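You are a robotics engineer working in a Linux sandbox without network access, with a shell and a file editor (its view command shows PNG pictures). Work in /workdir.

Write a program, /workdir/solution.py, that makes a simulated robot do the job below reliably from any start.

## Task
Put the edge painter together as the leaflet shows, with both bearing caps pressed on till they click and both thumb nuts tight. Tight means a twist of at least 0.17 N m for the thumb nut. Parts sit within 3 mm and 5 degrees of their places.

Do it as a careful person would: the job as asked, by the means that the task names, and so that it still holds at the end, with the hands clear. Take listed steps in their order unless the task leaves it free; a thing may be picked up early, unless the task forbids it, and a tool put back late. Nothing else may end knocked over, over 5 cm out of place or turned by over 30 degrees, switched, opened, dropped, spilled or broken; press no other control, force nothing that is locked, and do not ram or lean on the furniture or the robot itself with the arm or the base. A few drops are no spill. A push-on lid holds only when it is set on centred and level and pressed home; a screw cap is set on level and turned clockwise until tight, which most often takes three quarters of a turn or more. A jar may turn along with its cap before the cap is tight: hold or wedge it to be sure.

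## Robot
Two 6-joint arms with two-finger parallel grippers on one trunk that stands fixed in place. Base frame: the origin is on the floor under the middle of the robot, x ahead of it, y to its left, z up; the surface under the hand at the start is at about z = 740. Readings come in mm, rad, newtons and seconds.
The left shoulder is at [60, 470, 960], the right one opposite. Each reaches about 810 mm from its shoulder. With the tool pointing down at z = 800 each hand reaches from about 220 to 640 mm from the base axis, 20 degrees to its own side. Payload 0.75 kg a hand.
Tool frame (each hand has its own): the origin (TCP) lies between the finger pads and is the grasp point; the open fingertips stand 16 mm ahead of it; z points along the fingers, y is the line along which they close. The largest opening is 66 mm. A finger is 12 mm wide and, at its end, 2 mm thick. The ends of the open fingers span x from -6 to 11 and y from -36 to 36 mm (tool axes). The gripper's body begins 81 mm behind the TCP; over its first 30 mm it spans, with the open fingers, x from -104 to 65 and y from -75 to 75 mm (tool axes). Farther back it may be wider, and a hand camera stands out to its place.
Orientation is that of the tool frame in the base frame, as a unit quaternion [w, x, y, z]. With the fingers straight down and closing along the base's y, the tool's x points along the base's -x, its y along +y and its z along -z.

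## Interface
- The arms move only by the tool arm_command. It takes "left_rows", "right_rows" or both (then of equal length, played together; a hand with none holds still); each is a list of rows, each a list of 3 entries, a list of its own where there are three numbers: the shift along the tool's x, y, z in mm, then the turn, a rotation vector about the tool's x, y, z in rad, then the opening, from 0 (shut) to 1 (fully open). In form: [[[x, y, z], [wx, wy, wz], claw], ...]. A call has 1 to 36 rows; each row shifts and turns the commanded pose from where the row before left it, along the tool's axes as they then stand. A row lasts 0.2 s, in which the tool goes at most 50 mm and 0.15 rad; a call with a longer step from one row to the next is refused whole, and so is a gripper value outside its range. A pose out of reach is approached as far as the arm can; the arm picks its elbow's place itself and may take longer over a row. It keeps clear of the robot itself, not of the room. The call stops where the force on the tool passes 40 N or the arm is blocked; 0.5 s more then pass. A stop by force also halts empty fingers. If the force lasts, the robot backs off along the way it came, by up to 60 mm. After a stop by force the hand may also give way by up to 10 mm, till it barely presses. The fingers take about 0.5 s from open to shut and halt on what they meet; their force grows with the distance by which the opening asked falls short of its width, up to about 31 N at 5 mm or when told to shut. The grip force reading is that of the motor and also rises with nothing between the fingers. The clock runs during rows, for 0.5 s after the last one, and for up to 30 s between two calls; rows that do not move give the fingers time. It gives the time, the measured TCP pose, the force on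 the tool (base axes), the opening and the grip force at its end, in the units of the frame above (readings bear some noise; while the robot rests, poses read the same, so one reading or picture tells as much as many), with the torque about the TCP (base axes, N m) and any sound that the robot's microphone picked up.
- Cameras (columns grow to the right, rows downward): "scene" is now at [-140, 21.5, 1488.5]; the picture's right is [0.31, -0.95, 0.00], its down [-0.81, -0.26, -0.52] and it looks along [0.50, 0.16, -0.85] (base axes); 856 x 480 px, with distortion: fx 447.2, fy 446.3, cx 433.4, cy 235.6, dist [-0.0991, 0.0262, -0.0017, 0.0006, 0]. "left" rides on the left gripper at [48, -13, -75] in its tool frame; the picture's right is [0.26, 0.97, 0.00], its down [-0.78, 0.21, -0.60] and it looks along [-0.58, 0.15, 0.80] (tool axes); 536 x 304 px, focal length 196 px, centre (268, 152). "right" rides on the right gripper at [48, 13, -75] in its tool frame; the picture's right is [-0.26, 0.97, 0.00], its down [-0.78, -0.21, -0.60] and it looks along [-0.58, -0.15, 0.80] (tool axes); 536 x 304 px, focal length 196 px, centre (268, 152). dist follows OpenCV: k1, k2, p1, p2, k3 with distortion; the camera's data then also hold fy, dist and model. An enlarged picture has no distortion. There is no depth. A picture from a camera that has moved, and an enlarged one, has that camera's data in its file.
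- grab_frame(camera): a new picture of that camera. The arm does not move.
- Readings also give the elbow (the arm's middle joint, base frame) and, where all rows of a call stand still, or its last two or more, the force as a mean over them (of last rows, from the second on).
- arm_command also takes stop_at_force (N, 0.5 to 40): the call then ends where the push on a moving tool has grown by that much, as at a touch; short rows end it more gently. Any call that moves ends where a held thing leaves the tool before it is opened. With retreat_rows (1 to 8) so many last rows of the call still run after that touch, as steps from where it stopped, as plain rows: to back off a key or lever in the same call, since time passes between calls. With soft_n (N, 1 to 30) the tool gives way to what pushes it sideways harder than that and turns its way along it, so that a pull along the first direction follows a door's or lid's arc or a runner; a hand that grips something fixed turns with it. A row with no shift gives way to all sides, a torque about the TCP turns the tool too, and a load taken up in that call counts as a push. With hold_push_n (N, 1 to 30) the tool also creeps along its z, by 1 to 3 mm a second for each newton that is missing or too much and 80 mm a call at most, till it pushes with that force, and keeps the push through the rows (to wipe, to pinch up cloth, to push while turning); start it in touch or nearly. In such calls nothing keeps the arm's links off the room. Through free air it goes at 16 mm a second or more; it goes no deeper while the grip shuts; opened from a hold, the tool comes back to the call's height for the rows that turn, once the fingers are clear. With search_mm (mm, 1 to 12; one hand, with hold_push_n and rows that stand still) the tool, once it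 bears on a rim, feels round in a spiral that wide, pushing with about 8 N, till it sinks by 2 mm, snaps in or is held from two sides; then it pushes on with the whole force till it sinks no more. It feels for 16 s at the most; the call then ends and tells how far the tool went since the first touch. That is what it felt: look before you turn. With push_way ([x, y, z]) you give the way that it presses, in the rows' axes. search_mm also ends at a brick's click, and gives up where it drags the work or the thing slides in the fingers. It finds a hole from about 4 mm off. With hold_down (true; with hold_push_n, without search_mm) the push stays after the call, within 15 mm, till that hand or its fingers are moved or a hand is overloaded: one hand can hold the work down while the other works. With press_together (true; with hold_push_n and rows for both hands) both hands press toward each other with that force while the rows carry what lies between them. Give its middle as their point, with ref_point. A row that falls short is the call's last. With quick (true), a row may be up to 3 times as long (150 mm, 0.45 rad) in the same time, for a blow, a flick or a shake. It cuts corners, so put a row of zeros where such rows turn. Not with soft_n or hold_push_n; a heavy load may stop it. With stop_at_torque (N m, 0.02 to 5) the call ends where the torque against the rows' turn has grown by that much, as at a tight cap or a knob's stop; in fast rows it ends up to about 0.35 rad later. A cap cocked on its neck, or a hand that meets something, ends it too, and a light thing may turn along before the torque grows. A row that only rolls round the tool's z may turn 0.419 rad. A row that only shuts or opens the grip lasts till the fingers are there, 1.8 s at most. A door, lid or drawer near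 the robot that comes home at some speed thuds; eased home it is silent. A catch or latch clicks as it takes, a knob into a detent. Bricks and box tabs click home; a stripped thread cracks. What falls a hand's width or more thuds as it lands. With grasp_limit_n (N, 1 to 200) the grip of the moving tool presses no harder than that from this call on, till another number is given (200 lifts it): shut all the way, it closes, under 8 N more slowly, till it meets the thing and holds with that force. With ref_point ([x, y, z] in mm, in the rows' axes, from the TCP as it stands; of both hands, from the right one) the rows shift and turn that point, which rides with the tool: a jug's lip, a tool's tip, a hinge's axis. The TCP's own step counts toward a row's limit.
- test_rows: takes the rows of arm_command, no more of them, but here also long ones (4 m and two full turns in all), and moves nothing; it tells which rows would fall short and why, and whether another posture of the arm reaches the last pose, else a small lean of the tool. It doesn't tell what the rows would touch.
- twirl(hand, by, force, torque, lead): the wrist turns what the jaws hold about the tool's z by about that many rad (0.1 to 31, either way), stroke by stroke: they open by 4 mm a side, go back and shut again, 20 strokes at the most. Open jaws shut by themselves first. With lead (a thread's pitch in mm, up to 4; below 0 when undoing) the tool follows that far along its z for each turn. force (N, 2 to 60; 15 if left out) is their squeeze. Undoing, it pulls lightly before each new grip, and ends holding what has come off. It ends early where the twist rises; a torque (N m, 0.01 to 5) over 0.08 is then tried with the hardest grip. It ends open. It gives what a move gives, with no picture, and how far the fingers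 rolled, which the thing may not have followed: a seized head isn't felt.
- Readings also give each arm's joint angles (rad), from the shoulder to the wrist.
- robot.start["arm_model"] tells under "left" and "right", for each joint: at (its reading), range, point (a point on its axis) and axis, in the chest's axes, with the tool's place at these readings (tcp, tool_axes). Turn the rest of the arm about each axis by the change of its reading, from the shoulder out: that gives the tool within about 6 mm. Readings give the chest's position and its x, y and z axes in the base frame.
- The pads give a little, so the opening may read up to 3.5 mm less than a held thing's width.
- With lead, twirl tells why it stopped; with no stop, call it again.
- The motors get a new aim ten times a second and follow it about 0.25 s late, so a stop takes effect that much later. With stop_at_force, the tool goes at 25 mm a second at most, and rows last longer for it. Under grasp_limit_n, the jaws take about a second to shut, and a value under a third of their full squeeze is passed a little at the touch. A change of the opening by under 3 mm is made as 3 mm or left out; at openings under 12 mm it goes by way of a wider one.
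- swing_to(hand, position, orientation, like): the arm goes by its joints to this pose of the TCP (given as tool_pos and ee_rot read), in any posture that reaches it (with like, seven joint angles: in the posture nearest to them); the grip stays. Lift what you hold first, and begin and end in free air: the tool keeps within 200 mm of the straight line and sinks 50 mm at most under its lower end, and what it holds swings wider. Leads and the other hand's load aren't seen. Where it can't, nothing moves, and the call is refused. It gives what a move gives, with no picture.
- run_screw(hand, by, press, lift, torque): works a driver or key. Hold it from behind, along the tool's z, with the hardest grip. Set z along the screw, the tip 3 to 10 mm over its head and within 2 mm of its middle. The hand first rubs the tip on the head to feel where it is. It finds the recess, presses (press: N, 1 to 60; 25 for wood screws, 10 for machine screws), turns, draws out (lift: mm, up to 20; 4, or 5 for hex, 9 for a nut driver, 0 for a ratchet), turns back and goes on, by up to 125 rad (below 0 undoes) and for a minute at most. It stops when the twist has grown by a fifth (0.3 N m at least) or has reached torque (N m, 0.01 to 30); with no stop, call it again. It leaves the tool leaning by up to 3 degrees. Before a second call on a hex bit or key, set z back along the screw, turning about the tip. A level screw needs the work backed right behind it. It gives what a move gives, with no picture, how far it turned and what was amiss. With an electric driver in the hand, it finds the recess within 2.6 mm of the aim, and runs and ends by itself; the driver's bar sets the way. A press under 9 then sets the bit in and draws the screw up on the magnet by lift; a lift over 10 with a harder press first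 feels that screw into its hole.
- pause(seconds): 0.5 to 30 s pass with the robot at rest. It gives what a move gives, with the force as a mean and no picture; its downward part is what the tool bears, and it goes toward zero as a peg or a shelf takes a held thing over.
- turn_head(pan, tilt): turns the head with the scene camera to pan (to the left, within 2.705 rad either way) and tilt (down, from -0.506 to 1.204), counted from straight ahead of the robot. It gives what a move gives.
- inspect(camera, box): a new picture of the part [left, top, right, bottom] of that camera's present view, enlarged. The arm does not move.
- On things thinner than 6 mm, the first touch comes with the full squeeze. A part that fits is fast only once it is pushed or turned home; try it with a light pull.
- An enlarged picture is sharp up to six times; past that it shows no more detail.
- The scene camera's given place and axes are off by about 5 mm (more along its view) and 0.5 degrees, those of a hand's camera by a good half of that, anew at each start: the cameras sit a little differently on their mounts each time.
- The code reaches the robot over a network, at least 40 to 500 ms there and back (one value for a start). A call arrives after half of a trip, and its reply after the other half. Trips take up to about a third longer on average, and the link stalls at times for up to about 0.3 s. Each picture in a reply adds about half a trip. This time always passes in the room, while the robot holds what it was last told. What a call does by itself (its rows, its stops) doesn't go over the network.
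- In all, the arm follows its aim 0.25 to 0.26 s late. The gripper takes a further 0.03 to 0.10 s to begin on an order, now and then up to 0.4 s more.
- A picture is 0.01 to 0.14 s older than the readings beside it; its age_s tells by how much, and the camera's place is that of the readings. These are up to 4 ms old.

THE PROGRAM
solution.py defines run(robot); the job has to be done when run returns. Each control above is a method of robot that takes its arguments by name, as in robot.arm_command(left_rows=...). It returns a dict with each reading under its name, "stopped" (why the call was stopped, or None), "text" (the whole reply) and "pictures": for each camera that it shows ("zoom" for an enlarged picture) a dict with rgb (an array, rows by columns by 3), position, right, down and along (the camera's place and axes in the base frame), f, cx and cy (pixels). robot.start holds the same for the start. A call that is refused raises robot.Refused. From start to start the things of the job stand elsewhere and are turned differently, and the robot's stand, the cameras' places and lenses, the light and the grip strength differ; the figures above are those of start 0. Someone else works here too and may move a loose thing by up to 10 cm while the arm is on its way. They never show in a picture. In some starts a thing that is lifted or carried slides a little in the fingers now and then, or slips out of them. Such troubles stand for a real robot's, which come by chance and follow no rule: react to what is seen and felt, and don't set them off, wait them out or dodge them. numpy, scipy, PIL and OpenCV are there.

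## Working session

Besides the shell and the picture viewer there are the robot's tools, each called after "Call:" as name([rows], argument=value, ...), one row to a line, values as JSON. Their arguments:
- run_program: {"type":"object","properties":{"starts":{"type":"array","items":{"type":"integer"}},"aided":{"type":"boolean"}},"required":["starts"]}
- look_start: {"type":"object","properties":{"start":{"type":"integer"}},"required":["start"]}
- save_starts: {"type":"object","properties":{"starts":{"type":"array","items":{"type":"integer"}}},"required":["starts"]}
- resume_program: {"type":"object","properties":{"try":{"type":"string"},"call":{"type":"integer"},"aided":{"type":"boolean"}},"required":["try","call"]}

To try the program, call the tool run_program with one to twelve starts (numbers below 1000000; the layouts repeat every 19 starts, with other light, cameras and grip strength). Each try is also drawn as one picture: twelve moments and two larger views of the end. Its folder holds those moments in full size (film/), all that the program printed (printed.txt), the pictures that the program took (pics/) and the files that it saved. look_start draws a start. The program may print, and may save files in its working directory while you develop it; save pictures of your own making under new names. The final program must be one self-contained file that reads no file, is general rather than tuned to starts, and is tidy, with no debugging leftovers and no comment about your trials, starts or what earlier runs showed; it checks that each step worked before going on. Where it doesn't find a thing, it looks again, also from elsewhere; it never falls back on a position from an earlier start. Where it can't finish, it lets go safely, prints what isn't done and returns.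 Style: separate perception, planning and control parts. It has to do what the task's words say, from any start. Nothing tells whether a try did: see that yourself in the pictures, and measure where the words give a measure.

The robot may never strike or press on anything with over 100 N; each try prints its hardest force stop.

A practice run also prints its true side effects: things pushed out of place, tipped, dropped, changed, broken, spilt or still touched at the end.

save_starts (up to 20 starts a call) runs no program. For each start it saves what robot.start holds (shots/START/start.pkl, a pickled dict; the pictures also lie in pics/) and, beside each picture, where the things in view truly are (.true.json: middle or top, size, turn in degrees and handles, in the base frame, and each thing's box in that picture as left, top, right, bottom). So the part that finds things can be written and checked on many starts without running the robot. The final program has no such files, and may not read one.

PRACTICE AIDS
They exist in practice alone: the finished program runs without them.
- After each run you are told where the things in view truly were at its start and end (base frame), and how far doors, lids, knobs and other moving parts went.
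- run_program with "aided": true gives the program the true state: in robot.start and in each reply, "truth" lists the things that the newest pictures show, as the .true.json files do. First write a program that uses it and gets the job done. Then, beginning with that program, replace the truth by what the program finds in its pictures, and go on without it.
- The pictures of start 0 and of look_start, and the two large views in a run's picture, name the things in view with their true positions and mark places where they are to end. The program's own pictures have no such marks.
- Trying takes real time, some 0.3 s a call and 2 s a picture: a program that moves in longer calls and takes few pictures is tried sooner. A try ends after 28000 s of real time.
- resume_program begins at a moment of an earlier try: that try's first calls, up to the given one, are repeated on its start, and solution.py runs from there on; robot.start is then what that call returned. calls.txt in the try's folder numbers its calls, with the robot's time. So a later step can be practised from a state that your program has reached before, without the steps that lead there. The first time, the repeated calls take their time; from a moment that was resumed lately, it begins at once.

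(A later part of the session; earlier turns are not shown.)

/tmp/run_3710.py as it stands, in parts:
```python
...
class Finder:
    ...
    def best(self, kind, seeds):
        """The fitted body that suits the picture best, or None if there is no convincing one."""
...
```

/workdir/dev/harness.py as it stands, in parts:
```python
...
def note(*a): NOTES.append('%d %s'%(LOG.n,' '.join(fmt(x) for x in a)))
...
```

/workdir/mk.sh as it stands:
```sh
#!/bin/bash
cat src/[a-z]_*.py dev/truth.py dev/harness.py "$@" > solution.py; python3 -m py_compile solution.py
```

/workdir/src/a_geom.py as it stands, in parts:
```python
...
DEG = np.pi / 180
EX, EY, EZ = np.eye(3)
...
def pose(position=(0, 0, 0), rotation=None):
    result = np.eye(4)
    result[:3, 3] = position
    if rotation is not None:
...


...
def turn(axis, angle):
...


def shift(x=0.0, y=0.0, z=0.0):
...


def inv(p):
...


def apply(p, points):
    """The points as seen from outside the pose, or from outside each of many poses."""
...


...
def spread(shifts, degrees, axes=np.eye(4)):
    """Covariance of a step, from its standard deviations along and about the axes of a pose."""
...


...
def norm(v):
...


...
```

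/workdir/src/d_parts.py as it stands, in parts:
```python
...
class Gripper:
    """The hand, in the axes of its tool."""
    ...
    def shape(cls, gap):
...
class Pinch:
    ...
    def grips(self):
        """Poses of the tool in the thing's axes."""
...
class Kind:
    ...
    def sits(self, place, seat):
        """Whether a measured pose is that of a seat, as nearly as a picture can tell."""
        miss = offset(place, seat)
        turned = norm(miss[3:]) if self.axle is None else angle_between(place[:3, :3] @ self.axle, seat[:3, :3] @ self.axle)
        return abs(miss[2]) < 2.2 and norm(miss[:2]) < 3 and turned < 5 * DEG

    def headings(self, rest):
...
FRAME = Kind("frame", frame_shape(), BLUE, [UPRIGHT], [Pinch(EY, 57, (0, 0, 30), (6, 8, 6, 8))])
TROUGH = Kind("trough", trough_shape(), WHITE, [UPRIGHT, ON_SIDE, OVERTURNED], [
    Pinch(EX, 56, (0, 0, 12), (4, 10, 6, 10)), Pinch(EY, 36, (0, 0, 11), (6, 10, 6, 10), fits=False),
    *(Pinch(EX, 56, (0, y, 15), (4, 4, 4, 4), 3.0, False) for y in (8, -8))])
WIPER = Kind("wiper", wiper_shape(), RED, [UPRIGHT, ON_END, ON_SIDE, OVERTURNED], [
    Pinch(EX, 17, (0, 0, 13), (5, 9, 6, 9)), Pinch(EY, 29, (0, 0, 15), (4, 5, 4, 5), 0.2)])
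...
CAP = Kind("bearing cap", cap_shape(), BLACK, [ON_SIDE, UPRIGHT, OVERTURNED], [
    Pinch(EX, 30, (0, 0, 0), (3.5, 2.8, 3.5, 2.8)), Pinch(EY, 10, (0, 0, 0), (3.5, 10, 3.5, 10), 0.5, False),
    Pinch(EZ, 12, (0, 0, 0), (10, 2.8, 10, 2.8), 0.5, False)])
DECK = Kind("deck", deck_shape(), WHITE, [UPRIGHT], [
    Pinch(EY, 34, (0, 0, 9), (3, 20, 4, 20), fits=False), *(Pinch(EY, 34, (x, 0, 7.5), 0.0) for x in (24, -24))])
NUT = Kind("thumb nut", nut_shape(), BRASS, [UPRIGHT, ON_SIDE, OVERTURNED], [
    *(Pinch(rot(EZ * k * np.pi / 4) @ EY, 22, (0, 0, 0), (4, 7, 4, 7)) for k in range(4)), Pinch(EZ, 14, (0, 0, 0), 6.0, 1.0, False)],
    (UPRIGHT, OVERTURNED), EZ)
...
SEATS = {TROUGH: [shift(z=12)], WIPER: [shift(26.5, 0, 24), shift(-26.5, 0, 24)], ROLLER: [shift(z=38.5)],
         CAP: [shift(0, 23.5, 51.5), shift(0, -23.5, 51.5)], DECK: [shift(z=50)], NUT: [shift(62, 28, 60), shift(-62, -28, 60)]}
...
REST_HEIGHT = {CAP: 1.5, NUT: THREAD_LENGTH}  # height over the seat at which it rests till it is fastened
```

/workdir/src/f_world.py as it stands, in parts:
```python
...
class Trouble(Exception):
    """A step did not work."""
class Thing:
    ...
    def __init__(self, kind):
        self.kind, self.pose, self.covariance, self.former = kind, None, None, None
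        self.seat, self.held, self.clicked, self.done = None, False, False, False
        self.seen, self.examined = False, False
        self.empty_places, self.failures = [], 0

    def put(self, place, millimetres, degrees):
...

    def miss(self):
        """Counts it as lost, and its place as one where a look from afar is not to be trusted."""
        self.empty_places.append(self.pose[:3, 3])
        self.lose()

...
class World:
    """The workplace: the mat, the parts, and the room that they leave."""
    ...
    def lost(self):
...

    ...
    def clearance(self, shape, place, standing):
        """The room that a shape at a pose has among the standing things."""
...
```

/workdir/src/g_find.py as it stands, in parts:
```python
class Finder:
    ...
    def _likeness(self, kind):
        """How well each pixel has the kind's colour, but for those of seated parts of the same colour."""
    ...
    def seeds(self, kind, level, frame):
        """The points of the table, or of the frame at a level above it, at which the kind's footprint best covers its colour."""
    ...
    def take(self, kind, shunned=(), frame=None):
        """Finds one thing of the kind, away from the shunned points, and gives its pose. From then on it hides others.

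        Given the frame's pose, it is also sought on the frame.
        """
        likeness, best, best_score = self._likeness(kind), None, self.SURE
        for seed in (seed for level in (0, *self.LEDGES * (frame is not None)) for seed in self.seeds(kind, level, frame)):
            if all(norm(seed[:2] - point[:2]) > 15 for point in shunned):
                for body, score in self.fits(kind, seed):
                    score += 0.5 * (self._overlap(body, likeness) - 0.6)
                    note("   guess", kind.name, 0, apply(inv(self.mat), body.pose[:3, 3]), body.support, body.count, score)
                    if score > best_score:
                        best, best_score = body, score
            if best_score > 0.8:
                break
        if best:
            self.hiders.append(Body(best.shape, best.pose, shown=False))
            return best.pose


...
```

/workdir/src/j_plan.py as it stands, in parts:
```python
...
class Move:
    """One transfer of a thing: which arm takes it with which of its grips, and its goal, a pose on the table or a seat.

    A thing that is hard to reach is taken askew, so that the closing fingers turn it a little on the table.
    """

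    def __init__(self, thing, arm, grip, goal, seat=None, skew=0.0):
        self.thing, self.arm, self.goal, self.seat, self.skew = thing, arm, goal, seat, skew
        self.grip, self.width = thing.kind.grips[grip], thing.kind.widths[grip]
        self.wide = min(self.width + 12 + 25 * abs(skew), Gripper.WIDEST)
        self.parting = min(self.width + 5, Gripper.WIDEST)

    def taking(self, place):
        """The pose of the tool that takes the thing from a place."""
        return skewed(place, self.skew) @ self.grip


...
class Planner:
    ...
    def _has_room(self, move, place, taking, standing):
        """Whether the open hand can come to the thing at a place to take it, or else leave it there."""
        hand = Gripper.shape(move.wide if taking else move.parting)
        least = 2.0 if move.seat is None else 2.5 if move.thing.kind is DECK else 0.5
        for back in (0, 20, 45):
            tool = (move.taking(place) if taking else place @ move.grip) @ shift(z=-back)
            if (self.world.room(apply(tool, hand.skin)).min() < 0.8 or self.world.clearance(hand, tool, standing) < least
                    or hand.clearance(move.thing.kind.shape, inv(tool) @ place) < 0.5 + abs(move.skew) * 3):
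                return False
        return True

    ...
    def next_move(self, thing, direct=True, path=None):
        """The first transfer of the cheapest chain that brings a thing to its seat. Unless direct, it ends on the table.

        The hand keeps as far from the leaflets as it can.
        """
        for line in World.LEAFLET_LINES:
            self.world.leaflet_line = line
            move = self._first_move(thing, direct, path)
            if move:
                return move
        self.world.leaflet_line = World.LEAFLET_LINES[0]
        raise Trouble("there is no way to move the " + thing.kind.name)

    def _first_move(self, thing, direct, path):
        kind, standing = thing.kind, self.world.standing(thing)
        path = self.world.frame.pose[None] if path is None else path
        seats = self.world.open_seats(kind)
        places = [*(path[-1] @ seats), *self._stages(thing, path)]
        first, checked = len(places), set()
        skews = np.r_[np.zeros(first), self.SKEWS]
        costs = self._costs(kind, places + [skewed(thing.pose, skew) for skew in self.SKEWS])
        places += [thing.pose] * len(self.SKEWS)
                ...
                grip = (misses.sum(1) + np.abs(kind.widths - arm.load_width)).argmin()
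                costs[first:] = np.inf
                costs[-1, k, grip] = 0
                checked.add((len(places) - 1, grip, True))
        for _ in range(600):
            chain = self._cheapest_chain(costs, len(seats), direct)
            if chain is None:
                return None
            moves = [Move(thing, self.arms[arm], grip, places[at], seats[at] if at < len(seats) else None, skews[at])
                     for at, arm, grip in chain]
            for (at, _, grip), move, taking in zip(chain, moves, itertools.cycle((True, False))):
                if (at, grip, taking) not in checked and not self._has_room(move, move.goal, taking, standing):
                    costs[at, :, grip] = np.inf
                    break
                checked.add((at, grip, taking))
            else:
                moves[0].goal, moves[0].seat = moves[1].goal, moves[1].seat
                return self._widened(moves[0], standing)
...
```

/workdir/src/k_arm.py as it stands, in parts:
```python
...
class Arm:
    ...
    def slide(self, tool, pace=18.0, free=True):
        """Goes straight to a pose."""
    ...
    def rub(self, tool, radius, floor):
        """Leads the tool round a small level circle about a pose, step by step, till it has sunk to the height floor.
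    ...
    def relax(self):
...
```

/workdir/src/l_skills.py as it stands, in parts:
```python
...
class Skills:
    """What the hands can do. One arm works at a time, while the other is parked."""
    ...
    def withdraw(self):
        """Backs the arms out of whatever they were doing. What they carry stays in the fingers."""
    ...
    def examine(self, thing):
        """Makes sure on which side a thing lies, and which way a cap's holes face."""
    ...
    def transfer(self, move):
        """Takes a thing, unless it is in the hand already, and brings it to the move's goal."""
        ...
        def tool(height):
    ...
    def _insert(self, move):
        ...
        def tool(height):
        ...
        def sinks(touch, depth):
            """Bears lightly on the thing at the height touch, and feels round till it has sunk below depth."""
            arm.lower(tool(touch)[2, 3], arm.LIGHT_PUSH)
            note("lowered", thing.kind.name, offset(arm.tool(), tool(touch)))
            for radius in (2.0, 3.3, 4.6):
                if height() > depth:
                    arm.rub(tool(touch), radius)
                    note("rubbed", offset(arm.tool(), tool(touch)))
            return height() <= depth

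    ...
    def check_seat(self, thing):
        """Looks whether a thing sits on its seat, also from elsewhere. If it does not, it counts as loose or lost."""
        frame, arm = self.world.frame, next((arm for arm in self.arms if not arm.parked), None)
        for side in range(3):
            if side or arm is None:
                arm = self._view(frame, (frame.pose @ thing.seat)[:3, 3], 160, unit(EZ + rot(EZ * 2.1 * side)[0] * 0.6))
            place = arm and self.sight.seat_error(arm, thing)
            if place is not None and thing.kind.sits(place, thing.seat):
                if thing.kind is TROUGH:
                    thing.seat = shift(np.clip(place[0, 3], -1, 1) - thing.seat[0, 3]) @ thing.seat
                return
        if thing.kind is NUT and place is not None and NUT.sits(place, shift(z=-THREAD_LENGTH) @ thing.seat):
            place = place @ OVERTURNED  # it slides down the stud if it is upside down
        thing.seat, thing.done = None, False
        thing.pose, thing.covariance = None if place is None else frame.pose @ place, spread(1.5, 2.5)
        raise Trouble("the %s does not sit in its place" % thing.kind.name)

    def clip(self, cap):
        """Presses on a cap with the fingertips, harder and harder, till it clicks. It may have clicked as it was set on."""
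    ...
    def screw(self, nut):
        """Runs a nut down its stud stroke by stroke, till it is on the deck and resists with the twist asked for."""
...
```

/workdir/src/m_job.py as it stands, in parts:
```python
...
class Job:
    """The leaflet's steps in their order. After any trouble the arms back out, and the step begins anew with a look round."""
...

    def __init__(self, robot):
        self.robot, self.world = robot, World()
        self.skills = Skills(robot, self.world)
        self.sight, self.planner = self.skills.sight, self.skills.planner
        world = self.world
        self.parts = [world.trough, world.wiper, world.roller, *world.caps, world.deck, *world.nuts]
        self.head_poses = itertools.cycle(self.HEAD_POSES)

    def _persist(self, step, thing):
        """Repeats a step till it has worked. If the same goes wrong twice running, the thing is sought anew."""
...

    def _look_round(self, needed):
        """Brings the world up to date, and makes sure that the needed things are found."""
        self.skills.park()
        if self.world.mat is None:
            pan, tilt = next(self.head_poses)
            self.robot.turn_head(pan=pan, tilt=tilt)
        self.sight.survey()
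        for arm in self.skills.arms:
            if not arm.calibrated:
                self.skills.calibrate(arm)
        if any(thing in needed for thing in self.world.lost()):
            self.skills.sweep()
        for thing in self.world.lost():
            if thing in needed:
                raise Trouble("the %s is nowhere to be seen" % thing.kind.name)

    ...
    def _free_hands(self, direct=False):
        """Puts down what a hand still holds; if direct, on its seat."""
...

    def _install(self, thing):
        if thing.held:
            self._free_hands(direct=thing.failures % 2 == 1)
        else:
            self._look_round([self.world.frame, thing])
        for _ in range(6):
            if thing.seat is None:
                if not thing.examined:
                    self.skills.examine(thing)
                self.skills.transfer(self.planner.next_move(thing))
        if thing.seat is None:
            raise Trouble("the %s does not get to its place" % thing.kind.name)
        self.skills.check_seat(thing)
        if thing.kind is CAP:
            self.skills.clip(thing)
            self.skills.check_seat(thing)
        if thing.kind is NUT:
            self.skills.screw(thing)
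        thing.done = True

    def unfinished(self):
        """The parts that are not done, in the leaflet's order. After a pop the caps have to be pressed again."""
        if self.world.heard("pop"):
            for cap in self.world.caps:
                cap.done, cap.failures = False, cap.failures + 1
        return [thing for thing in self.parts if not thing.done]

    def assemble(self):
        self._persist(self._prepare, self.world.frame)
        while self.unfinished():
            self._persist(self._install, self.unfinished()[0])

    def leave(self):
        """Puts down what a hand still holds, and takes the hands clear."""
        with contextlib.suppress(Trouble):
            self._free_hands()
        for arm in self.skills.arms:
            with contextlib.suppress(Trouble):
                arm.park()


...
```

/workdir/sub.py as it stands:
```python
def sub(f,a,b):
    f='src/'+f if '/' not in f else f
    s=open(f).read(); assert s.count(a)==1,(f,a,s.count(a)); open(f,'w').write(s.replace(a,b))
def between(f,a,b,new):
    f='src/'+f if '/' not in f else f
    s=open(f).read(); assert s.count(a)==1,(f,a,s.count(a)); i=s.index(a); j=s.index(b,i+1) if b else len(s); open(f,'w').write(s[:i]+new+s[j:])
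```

```bash
cd /workdir && python3 - <<'EOF'
from sub import *
sub('l_skills.py','''                    arm.rub(tool(touch), radius)
''','''                    arm.rub(tool(touch), radius, tool(depth)[2, 3])
''')
sub('l_skills.py','for radius in (2.0, 3.3, 4.6):','for radius in (1.9, 3.0, 4.0):')
# snug takes
sub('j_plan.py','''    A thing that is hard to reach is taken askew, so that the closing fingers turn it a little on the table.
    """

    def __init__(self, thing, arm, grip, goal, seat=None, skew=0.0):
        self.thing, self.arm, self.goal, self.seat, self.skew = thing, arm, goal, seat, skew
        self.grip, self.width = thing.kind.grips[grip], thing.kind.widths[grip]
        self.wide = min(self.width + 12 + 25 * abs(skew), Gripper.WIDEST)
''','''    A thing that is hard to reach is taken askew, so that the closing fingers turn it a little on the table. One that
    is hemmed in is taken snugly, with fingers that are barely wider than it.
    """

    def __init__(self, thing, arm, grip, goal, seat=None, skew=0.0, snug=False):
        self.thing, self.arm, self.goal, self.seat, self.skew, self.snug = thing, arm, goal, seat, skew, snug
        self.grip, self.width = thing.kind.grips[grip], thing.kind.widths[grip]
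        self.wide = min(self.width + (5 if snug else 12) + 25 * abs(skew), Gripper.WIDEST)
''')
sub('j_plan.py','''        least = 2.0 if move.seat is None else 2.5 if move.thing.kind is DECK else 0.5
''','''        least = 2.0 if move.seat is None and not move.snug else 2.5 if move.thing.kind is DECK else 0.5
''')
sub('j_plan.py','''        for line in World.LEAFLET_LINES:
            self.world.leaflet_line = line
            move = self._first_move(thing, direct, path)
''','''        for snug, line in itertools.product((False, True), World.LEAFLET_LINES):
            self.world.leaflet_line = line
            move = self._first_move(thing, direct, path, snug)
''')
sub('j_plan.py','def _first_move(self, thing, direct, path):','def _first_move(self, thing, direct, path, snug):')
sub('j_plan.py','''seats[at] if at < len(seats) else None, skews[at])
''','''seats[at] if at < len(seats) else None, skews[at], snug and at >= first)
''')
# stricter seat test
sub('d_parts.py','''        return abs(miss[2]) < 2.2 and norm(miss[:2]) < 3 and turned < 5 * DEG
''','''        return norm(miss[:2]) < 3 and turned < 5 * DEG and abs(miss[2]) < min(2.2, 3.2 - turned * self.radius)
''')
# seek also at the height of the seat
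sub('g_find.py','''        likeness, best, best_score = self._likeness(kind), None, self.SURE
        for seed in (seed for level in (0, *self.LEDGES * (frame is not None)) for seed in self.seeds(kind, level, frame)):
''','''        likeness, best, best_score, levels = self._likeness(kind), None, self.SURE, [0]
        if frame is not None and kind in SEATS:
            seat_level = apply(SEATS[kind][0], kind.shape.skin)[:, 2].min() + REST_HEIGHT.get(kind, 0)
            levels += sorted({*self.LEDGES, round(seat_level)})
        for seed in (seed for level in levels for seed in self.seeds(kind, level, frame)):
''')
sub('g_find.py','''            if best_score > 0.8:
                break
''','''            if best_score > 0.8 and best.pose[2, 3] < World.TABLE + 18:
                break
''')
sub('g_find.py',"Given the frame's pose, it is also sought on the frame.","Given the frame's pose, it is also sought on the frame's ledges and at the height of its seat.")
# unseating
sub('f_world.py','''    def miss(self):
''','''    def unseat(self, place):
        """Counts it as loose at about this pose, or as lost if there is none."""
        self.seat, self.done, self.pose, self.covariance = None, False, place, spread(1.5, 2.5)

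    def miss(self):
''')
sub('l_skills.py','''        thing.seat, thing.done = None, False
        thing.pose, thing.covariance = None if place is None else frame.pose @ place, spread(1.5, 2.5)
''','''        for part in (self.world.wiper, thing) if thing.kind is TROUGH else (thing,):
            if part.seat is not None:
                part.unseat(None if place is None else frame.pose @ place @ inv(thing.seat) @ part.seat)
''')
sub('l_skills.py','''        """Looks whether a thing sits on its seat, also from elsewhere. If it does not, it counts as loose or lost."""
''','''        """Looks whether a thing sits on its seat, also from elsewhere. If not, it and what it carries count as loose or lost."""
''')
sub('f_world.py','''        self.empty_places, self.failures = [], 0
''','''        self.empty_places, self.failures, self.last_trouble = [], 0, None
''')
between('m_job.py','    def __init__(self, robot):','    def _look_round','''    def __init__(self, robot):
        self.robot, self.world = robot, World()
        self.skills = Skills(robot, self.world)
        self.sight, self.planner = self.skills.sight, self.skills.planner
        world = self.world
        self.parts = [world.frame, world.trough, world.wiper, world.roller, *world.caps, world.deck, *world.nuts]
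        self.head_poses = itertools.cycle(self.HEAD_POSES)

''')
between('m_job.py','    def _install(self, thing):','    def unfinished','''    def _bare_trough(self):
        """Takes the wiper off a trough that has left its place."""
        trough, wiper = self.world.trough, self.world.wiper
        if trough.loose and wiper.loose and WIPER.shape.clearance(TROUGH.shape, inv(wiper.pose) @ trough.pose) < 2:
            self.skills.transfer(self.planner.next_move(wiper, False))

    def _install(self, thing):
        trough = self.world.trough
        if thing.held:
            self._free_hands(direct=thing.failures % 2 == 1)
        else:
            self._free_hands()
            self._look_round([self.world.frame, thing])
        if thing.kind is WIPER and thing.failures:
            self.skills.check_seat(trough)
        self._bare_trough()
        for _ in range(6):
            if thing.seat is None:
                if not thing.examined:
                    self.skills.examine(thing)
                self.skills.transfer(self.planner.next_move(thing))
        if thing.seat is None:
            raise Trouble("the %s does not get to its place" % thing.kind.name)
        if thing.kind is WIPER:
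            self.skills.check_seat(trough)
        self.skills.check_seat(thing)
        if thing.kind is CAP:
            self.skills.clip(thing)
            self.skills.check_seat(thing)
        if thing.kind is NUT:
            self.skills.screw(thing)

    def _recover(self, thing, trouble):
        """Backs out after a trouble. If the same has gone wrong twice running, the thing is sought anew."""
        print("Trouble:", trouble)
        note("TROUBLE", trouble)
        if trouble == thing.last_trouble and thing.loose:
            thing.miss()
        thing.last_trouble, thing.failures = trouble, thing.failures + 1
        self.skills.withdraw()

''')
between('m_job.py','    def assemble(self):','    def leave','''    def assemble(self):
        while self.unfinished():
            thing = self.unfinished()[0]
            if thing.failures >= self.PATIENCE:
                raise Trouble("too much went wrong with the " + thing.kind.name)
            try:
                (self._prepare if thing.kind is FRAME else self._install)(thing)
                thing.done = True
            except Trouble as trouble:
                self._recover(thing, str(trouble))

''')
EOF
cat dev/x34.py; cat rs.sh; cat o.sh t.sh; sed -n 1,30p dev/t74.py
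```

```text
def main(robot):
    job=Job(robot)
    for a in job.skills.arms: a.jump(a.q)
    try: job.assemble()
    except Trouble as t: print('Giving up',t)
    job.leave();print([t.kind.name for t in job.unfinished()])
#!/bin/bash
# rs.sh RUN CALL [extra files]: build a solution that resumes from a saved state
d=runs/$1; n=$2; shift; shift
echo "STATE=($n,'$(base64 -w0 $d/state_$n.pkl)')" > /tmp/state.py; ./mk.sh /tmp/state.py "$@"
#!/bin/bash
# offline with harness: o.sh dev/tX.py ; load_state(tag,n) gives the job
cat src/[a-z]_*.py dev/truth.py dev/harness.py dev/off.py "$@" > /tmp/run_$$.py; python3 /tmp/run_$$.py $ARGS
#!/bin/bash
cat src/[a-k]_*.py dev/truth.py "$@" > /tmp/run_$$.py; python3 /tmp/run_$$.py $ARGS
job=load_state('037_start60',323);p=job.planner
for i in range(19):
    w=truth_world(i);p.world=w
    for a in p.arms: a.world=w
    m,path,way=p.drag();out=[]
    if m is not None:
        for t in way: t.pose=p.next_move(t,False,path).goal
        w.frame.pose=m.goal
    for th in [w.trough,w.wiper,w.roller,*w.caps,w.deck,*w.nuts]:
        s=[]
        for _ in range(6):
            m=p.next_move(th);v=[int(np.degrees(np.arccos(-(t@m.arm.mount)[2,2]))) for t in (m.taking(th.pose),m.goal@m.grip)]
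            s.append(describe(m).split(' q')[0].split()[1]+('(%d,%d)'%tuple(v) if max(v)>60 else ''))
            th.pose=m.goal
            if m.seat is not None: th.seat=m.seat;break
        th.done=True;out.append(th.kind.name.split()[-1][:3]+' '+' '.join(s))
    print(i,' | '.join(out))
```

```bash
cd /workdir && python3 - <<'EOF'
from sub import *
sub('m_job.py','''            self._look_round([self.world.frame, thing])
        if thing.kind is WIPER and thing.failures:''','''            self._look_round([self.world.frame, thing, self.world.wiper])
        if thing.kind is WIPER and thing.failures:''')
EOF
cat > dev/x40.py <<'EOF'
def inject():
    let_go=Skills._let_go;done=[]
    def let_go2(s,m):
        if m.thing.kind is WIPER and m.seat is not None and not done:
            done.append(1);F=s.world.frame.pose;k=np.sign(m.seat[0,3]);t=m.arm.tool();p=shift(28*k,0,12)
            for a,x in((12,0),(12,5),(4,4.5)):
                m.arm.slide(F@shift(-x*k)@p@turn(EY,k*a*DEG)@inv(p)@inv(F)@t,5.0,False)
            m.arm.relax();note('INJECTED')
        let_go(s,m)
    Skills._let_go=let_go2
    unfinished=Job.unfinished
    Job.unfinished=lambda s:[t for t in unfinished(s) if t.kind not in (CAP,DECK,NUT)]
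inject()
EOF
./mk.sh dev/x40.py
```

```text
(no output)
```

Call:
run_program(starts=[114,126,127,128], aided=true)

```text
start 114: the program ran to its end; ended at 258 s after 176 calls; force stops 0; side effects: none; picture: runs/043_start114/film.png
truly, at the start (base frame, mm): edge painter frame middle [414.0, 89.0, 772.0], turned -171.0 degrees; paint trough middle [440.0, 307.0, 751.0], turned 124.0 degrees; paint roller middle [354.0, 273.0, 764.0], turned -74.0 degrees; paint wiper middle [287.0, 116.0, 751.0], turned 105.0 degrees; guide deck middle [456.0, -90.0, 748.0], turned -3.0 degrees; bearing cap middle [444.0, -234.0, 745.0], turned 29.0 degrees; bearing cap middle [236.0, 118.0, 745.0], turned -75.0 degrees; thumb nut middle [507.0, -7.0, 747.0], turned -14.0 degrees; thumb nut middle [347.0, -186.0, 747.0], turned -154.0 degrees; roller cradle middle [354.0, 272.0, 754.0], turned -74.0 degrees; oval turn lock middle [395.0, 395.0, 749.0], turned -90.0 degrees; knurled handle nut middle [320.0, 410.0, 748.0], turned -90.0 degrees; knurled handle nut middle [265.0, 410.0, 748.0], turned -90.0 degrees; name card frame middle [480.0, 400.0, 744.0], turned -90.0 degrees; rivet cap middle [320.0, 471.0, 745.0], turned -90.0 degrees; strap keeper middle [385.0, 475.0, 744.0], turned -90.0 degrees
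truly, at the end (base frame, mm): edge painter frame middle [414.0, 89.0, 772.0], turned -171.0 degrees; paint trough middle [415.0, 89.0, 763.0], turned -171.0 degrees; paint roller middle [415.0, 90.0, 779.0], turned -171.0 degrees; paint wiper middle [389.0, 85.0, 775.0], turned 9.0 degrees; guide deck middle [456.0, -90.0, 748.0], turned -3.0 degrees; bearing cap middle [444.0, -234.0, 745.0], turned 29.0 degrees; bearing cap middle [236.0, 118.0, 745.0], turned -75.0 degrees; thumb nut middle [507.0, -7.0, 747.0], turned -14.0 degrees; thumb nut middle [347.0, -186.0, 747.0], turned -154.0 degrees; rivet cap middle [320.0, 471.0, 745.0], turned -90.0 degrees; knurled handle nut middle [320.0, 410.0, 748.0], turned -90.0 degrees; rivet cap middle [320.0, 523.0, 745.0], turned -90.0 degrees; strap keeper middle [385.0, 475.0, 744.0], turned -90.0 degrees; rivet cap middle [265.0, 471.0, 745.0], turned -90.0 degrees; knurled handle nut middle [265.0, 410.0, 748.0], turned -90.0 degrees; rivet cap middle [265.0, 523.0, 745.0], turned -90.0 degrees
The edge painter is put together.
calls 176 clock 258 real 176

start 126: the program ran to its end; ended at 270 s after 185 calls; force stops 0; side effects: none; picture: runs/043_start126/film.png
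truly, at the start (base frame, mm): edge painter frame middle [399.0, 100.0, 772.0], turned -96.0 degrees; paint trough middle [512.0, 227.0, 751.0], turned 41.0 degrees; paint roller middle [282.0, 171.0, 764.0], turned -95.0 degrees; paint wiper middle [535.0, 336.0, 751.0], turned 10.0 degrees; guide deck middle [450.0, -185.0, 748.0], turned 158.0 degrees; bearing cap middle [485.0, 7.0, 745.0], turned 76.0 degrees; bearing cap middle [379.0, -13.0, 745.0], turned 14.0 degrees; thumb nut middle [295.0, -127.0, 747.0], turned 117.0 degrees; thumb nut middle [523.0, 73.0, 747.0], turned -128.0 degrees; oval turn lock middle [395.0, 395.0, 749.0], turned -90.0 degrees; name card frame middle [480.0, 400.0, 744.0], turned -90.0 degrees; knurled handle nut middle [320.0, 410.0, 748.0], turned -90.0 degrees; strap keeper middle [385.0, 475.0, 744.0], turned -90.0 degrees; ring tab middle [497.0, 489.0, 758.0], turned 0.0 degrees; roller cradle middle [282.0, 170.0, 754.0], turned -95.0 degrees; knurled handle nut middle [265.0, 410.0, 748.0], turned -90.0 degrees
truly, at the end (base frame, mm): edge painter frame middle [399.0, 100.0, 772.0], turned -96.0 degrees; paint trough middle [399.0, 101.0, 763.0], turned -96.0 degrees; paint roller middle [398.0, 101.0, 779.0], turned -96.0 degrees; paint wiper middle [402.0, 127.0, 775.0], turned 84.0 degrees; guide deck middle [450.0, -185.0, 748.0], turned 158.0 degrees; bearing cap middle [485.0, 7.0, 745.0], turned 76.0 degrees; bearing cap middle [379.0, -13.0, 745.0], turned 14.0 degrees; thumb nut middle [295.0, -127.0, 747.0], turned 117.0 degrees; thumb nut middle [523.0, 73.0, 747.0], turned -128.0 degrees; rivet cap middle [320.0, 471.0, 745.0], turned -90.0 degrees; knurled handle nut middle [320.0, 410.0, 748.0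], turned -90.0 degrees; strap keeper middle [385.0, 475.0, 744.0], turned -90.0 degrees; rivet cap middle [320.0, 523.0, 745.0], turned -90.0 degrees; rivet cap middle [265.0, 471.0, 745.0], turned -90.0 degrees; long divider middle [336.0, -590.0, 762.0], turned -90.0 degrees; short divider middle [304.0, -590.0, 762.0], turned -90.0 degrees
The edge painter is put together.
calls 185 clock 270 real 182

start 127: the program ran to its end; ended at 303 s after 202 calls; force stops 0; side effects: none; picture: runs/043_start127/film.png
truly, at the start (base frame, mm): edge painter frame middle [518.0, 57.0, 772.0], turned -174.0 degrees; paint trough middle [354.0, -5.0, 751.0], turned -143.0 degrees; paint roller middle [458.0, 185.0, 764.0], turned -111.0 degrees; paint wiper middle [459.0, 322.0, 751.0], turned -102.0 degrees; guide deck middle [550.0, -88.0, 748.0], turned -15.0 degrees; bearing cap middle [525.0, -213.0, 745.0], turned -82.0 degrees; bearing cap middle [360.0, 149.0, 745.0], turned -124.0 degrees; thumb nut middle [420.0, -64.0, 747.0], turned -161.0 degrees; thumb nut middle [382.0, -148.0, 747.0], turned 126.0 degrees; roller cradle middle [458.0, 184.0, 754.0], turned -111.0 degrees; case lid middle [440.0, -350.0, 767.0], turned 0.0 degrees; knurled handle nut middle [315.0, 410.0, 748.0], turned -90.0 degrees; knurled handle nut middle [370.0, 410.0, 748.0], turned -90.0 degrees; oval turn lock middle [445.0, 395.0, 749.0], turned -90.0 degrees
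truly, at the end (base frame, mm): edge painter frame middle [427.0, 79.0, 772.0], turned -171.0 degrees; paint trough middle [427.0, 78.0, 763.0], turned 9.0 degrees; paint roller middle [427.0, 79.0, 779.0], turned 9.0 degrees; paint wiper middle [401.0, 74.0, 775.0], turned -171.0 degrees; guide deck middle [550.0, -88.0, 748.0], turned -15.0 degrees; bearing cap middle [525.0, -213.0, 745.0], turned -82.0 degrees; bearing cap middle [360.0, 149.0, 745.0], turned -124.0 degrees; thumb nut middle [420.0, -64.0, 747.0], turned -161.0 degrees; thumb nut middle [382.0, -148.0, 747.0], turned 126.0 degrees; rivet cap middle [315.0, 471.0, 745.0], turned -90.0 degrees; knurled handle nut middle [315.0, 410.0, 748.0], turned -90.0 degrees; rivet cap middle [370.0, 471.0, 745.0], turned -90.0 degrees; rivet cap middle [315.0, 523.0, 745.0], turned -90.0 degrees; short divider middle [322.0, -590.0, 762.0], turned -90.0 degrees; knurled handle nut middle [370.0, 410.0, 748.0], turned -90.0 degrees; short divider middle [354.0, -590.0, 762.0], turned -90.0 degrees
Trouble: the trough is not where it was
The edge painter is put together.
calls 202 clock 303 real 202

start 128: the program ran to its end; ended at 531 s after 411 calls; force stops 0; side effects: none; picture: runs/043_start128/film.png
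truly, at the start (base frame, mm): edge painter frame middle [480.0, 20.0, 772.0], turned -90.0 degrees; paint trough middle [558.0, 152.0, 751.0], turned -86.0 degrees; paint roller middle [446.0, 174.0, 764.0], turned -87.0 degrees; paint wiper middle [555.0, 52.0, 751.0], turned 161.0 degrees; guide deck middle [481.0, -226.0, 748.0], turned -100.0 degrees; bearing cap middle [332.0, 37.0, 745.0], turned -55.0 degrees; bearing cap middle [347.0, -150.0, 745.0], turned -35.0 degrees; thumb nut middle [376.0, 35.0, 747.0], turned 68.0 degrees; thumb nut middle [369.0, -62.0, 747.0], turned -178.0 degrees; roller cradle middle [446.0, 174.0, 754.0], turned -87.0 degrees; oval turn lock middle [445.0, 345.0, 749.0], turned -90.0 degrees; knurled handle nut middle [370.0, 360.0, 748.0], turned -90.0 degrees; knurled handle nut middle [315.0, 360.0, 748.0], turned -90.0 degrees; case lid middle [440.0, -400.0, 767.0], turned 0.0 degrees; name card frame middle [530.0, 350.0, 744.0], turned -90.0 degrees; rivet cap middle [370.0, 421.0, 745.0], turned -90.0 degrees
truly, at the end (base frame, mm): edge painter frame middle [331.0, 11.0, 772.0], turned -88.0 degrees; paint trough middle [330.0, 11.0, 763.0], turned -88.0 degrees; paint roller middle [330.0, 11.0, 779.0], turned -88.0 degrees; paint wiper middle [330.0, -16.0, 775.0], turned -88.0 degrees; guide deck middle [481.0, -226.0, 748.0], turned -100.0 degrees; bearing cap middle [369.0, 168.0, 745.0], turned 135.0 degrees; bearing cap middle [347.0, -150.0, 745.0], turned -35.0 degrees; thumb nut middle [310.0, 170.0, 747.0], turned -69.0 degrees; thumb nut middle [291.0, -170.0, 747.0], turned -173.0 degrees; rivet cap middle [315.0, 473.0, 745.0], turned -90.0 degrees; rivet cap middle [370.0, 473.0, 745.0],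 turned -90.0 degrees; rivet cap middle [315.0, 525.0, 745.0], turned -90.0 degrees; rivet cap middle [370.0, 525.0, 745.0], turned -90.0 degrees; rivet cap middle [315.0, 421.0, 745.0], turned -90.0 degrees; case lid middle [440.0, -400.0, 767.0], turned 0.0 degrees; rivet cap middle [370.0, 421.0, 745.0], turned -90.0 degrees
Trouble: the trough does not sit in its place
The edge painter is put together.
calls 411 clock 531 real 344
```

```bash
cd /workdir && grep -A60 INJECTED runs/043_start128/notes.txt | grep -v "guess\|lined\|measured" | cut -c1-150 | head -44
cat > dev/x41.py <<'EOF'
def inject():
    let_go=Skills._let_go;done=[]
    def let_go2(s,m):
        if m.thing.kind is WIPER and m.seat is not None and not done:
            done.append(1);F=s.world.frame.pose;k=np.sign(m.seat[0,3]);t=m.arm.tool();p=shift(28*k,0,12)
            for a,x in((18,-1),(18,7),(4,6.5)):
                m.arm.slide(F@shift(-x*k)@p@turn(EY,k*a*DEG)@inv(p)@inv(F)@t,5.0,False)
            m.arm.relax();note('INJECTED')
        let_go(s,m)
    Skills._let_go=let_go2
    check=Skills.check_seat;lost=[]
    def check2(s,thing):
        check(s,thing)
        if thing.kind not in lost and thing.kind is not TROUGH and not thing.clicked and 'snap' not in s.world.sounds:
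            lost.append(thing.kind);thing.unseat(None);raise Trouble('INJECTED loss of the '+thing.kind.name)
    Skills.check_seat=check2
inject()
EOF
./mk.sh dev/x41.py
```

```text
252 INJECTED
256 look left [0.1 -0.1 0.1 | 0.0 0.1 -0.1] sup 0.66 n 1966 fr60 de74 nu84 ca82 0.9s
256 seated trough [5.3 0.4 3.6 | 0.3 -6.7 -0.1] 0.82 264
259 look left [0.1 -0.4 0.4 | 0.1 0.0 0.1] sup 0.75 n 2123 fr69 cr72 de81 nu82 ca81 ca81 1.0s
259 seated trough [-0.0 -0.1 1.9 | -1.6 -3.5 -0.6] 0.74 330
262 look left [0.4 -0.1 0.1 | 0.1 0.2 0.0] sup 0.74 n 1688 fr68 cr76 ca80 ca82 0.9s
262 seated trough [-0.2 -0.3 2.1 | -2.0 -3.2 -0.3] 0.76 328
262 TROUBLE the trough does not sit in its place
265 STATE trough
269 MOVE wiper right w17 lean 3>0 skew 0 [328. -25.] -> [ 446. -100.] 
272 look right [-0.1 -0.1 -0.2 | -0.0 -0.2 -0.0] sup 0.80 n 2328 fr77 cr77 ro79 tr84 wi84 nu85 ca82 ca85 1.0s
275 look right [0.2 -0.1 -0.2 | 0.0 -0.0 -0.0] sup 0.80 n 1815 fr77 cr72 ro72 de80 tr83 wi84 nu85 ca83 ca84 0.9s
280 settled [-0.2 0.8 0.3 | 0.0 0.1 -0.2]
281   shut 15.80 33.00
283 look right [0.0 -0.1 0.0 | 0.0 -0.0 -0.0] sup 0.79 n 1806 fr75 cr76 ro82 de85 tr83 ca83 ca85 1.0s
283 hold wiper [0.4 -0.1 -0.0 | -0.7 -0.1 -0.1] 0.83 182
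288 look right [-0.3 -0.2 -0.3 | -0.1 0.0 0.0] sup 0.80 n 702 fr80 de82 1.1s
288 hold wiper [-0.1 0.0 0.0 | -0.0 0.0 -0.2] 0.83 222
293 release [-1.5 0.2 -0.9 | -0.2 0.5 -0.1]
298 look right [0.2 0.0 0.1 | 0.1 -0.0 0.0] sup 0.80 n 1168 fr79 de80 wi82 0.9s
298 put down [-1.0 0.2 -0.1 | -0.0 -0.0 0.1]
298 MOVE trough left w56 lean 6>0 skew 0 [327.   6.] -> [327.   2.] seat
303 look left [0.2 0.1 0.0 | -0.1 0.1 0.0] sup 0.75 n 1877 fr72 tr79 nu81 ca83 1.1s
306 look left [-0.2 -0.0 -0.4 | 0.0 0.1 0.0] sup 0.75 n 1554 fr74 tr74 nu80 ca83 0.9s
309 settled [-0.1 -0.7 1.9 | -0.2 -0.1 0.2]
310   shut 54.80 33.60
312 look left [0.0 -0.2 0.1 | -0.0 -0.0 -0.0] sup 0.78 n 1145 fr77 nu80 ca79 1.0s
312 hold trough [0.4 0.1 -0.0 | 0.1 -0.5 -0.3] 0.75 394
314 STATE insert
317 look left [-0.1 0.0 -0.0 | 0.0 -0.1 -0.0] sup 0.76 n 1558 fr74 nu83 nu81 ca83 0.9s
317 hold trough [-0.1 -0.0 -0.0 | 0.0 -0.5 -0.0] 0.80 480
320 look left [0.1 0.2 -0.2 | 0.0 0.0 0.0] sup 0.77 n 1391 fr76 nu84 nu81 ca83 0.9s
320 hold trough [0.0 -0.0 -0.0 | 0.0 -0.1 -0.0] 0.80 480
322 lowered trough [-0.2 1.5 -7.4 | 0.4 0.3 -0.1]
325 lowered trough [0.3 1.0 0.2 | 0.4 0.1 0.0]
330 look left [-0.1 0.1 -0.1 | 0.0 0.1 -0.0] sup 0.76 n 1351 fr75 nu81 ca83 0.8s
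330 seated trough [0.1 0.2 0.3 | -0.1 0.9 0.4] 0.76 424
330 STATE wiper
337 look left [-0.2 -0.2 0.2 | 0.0 -0.0 0.0] sup 0.76 n 1672 fr71 de81 nu80 ca77 ca84 0.9s
337 seated trough [0.4 1.0 0.8 | 1.3 -0.8 0.2] 0.81 412
337 MOVE wiper right w17 lean 7>7 skew 0 [ 445. -100.] -> [328. -25.] seat
```

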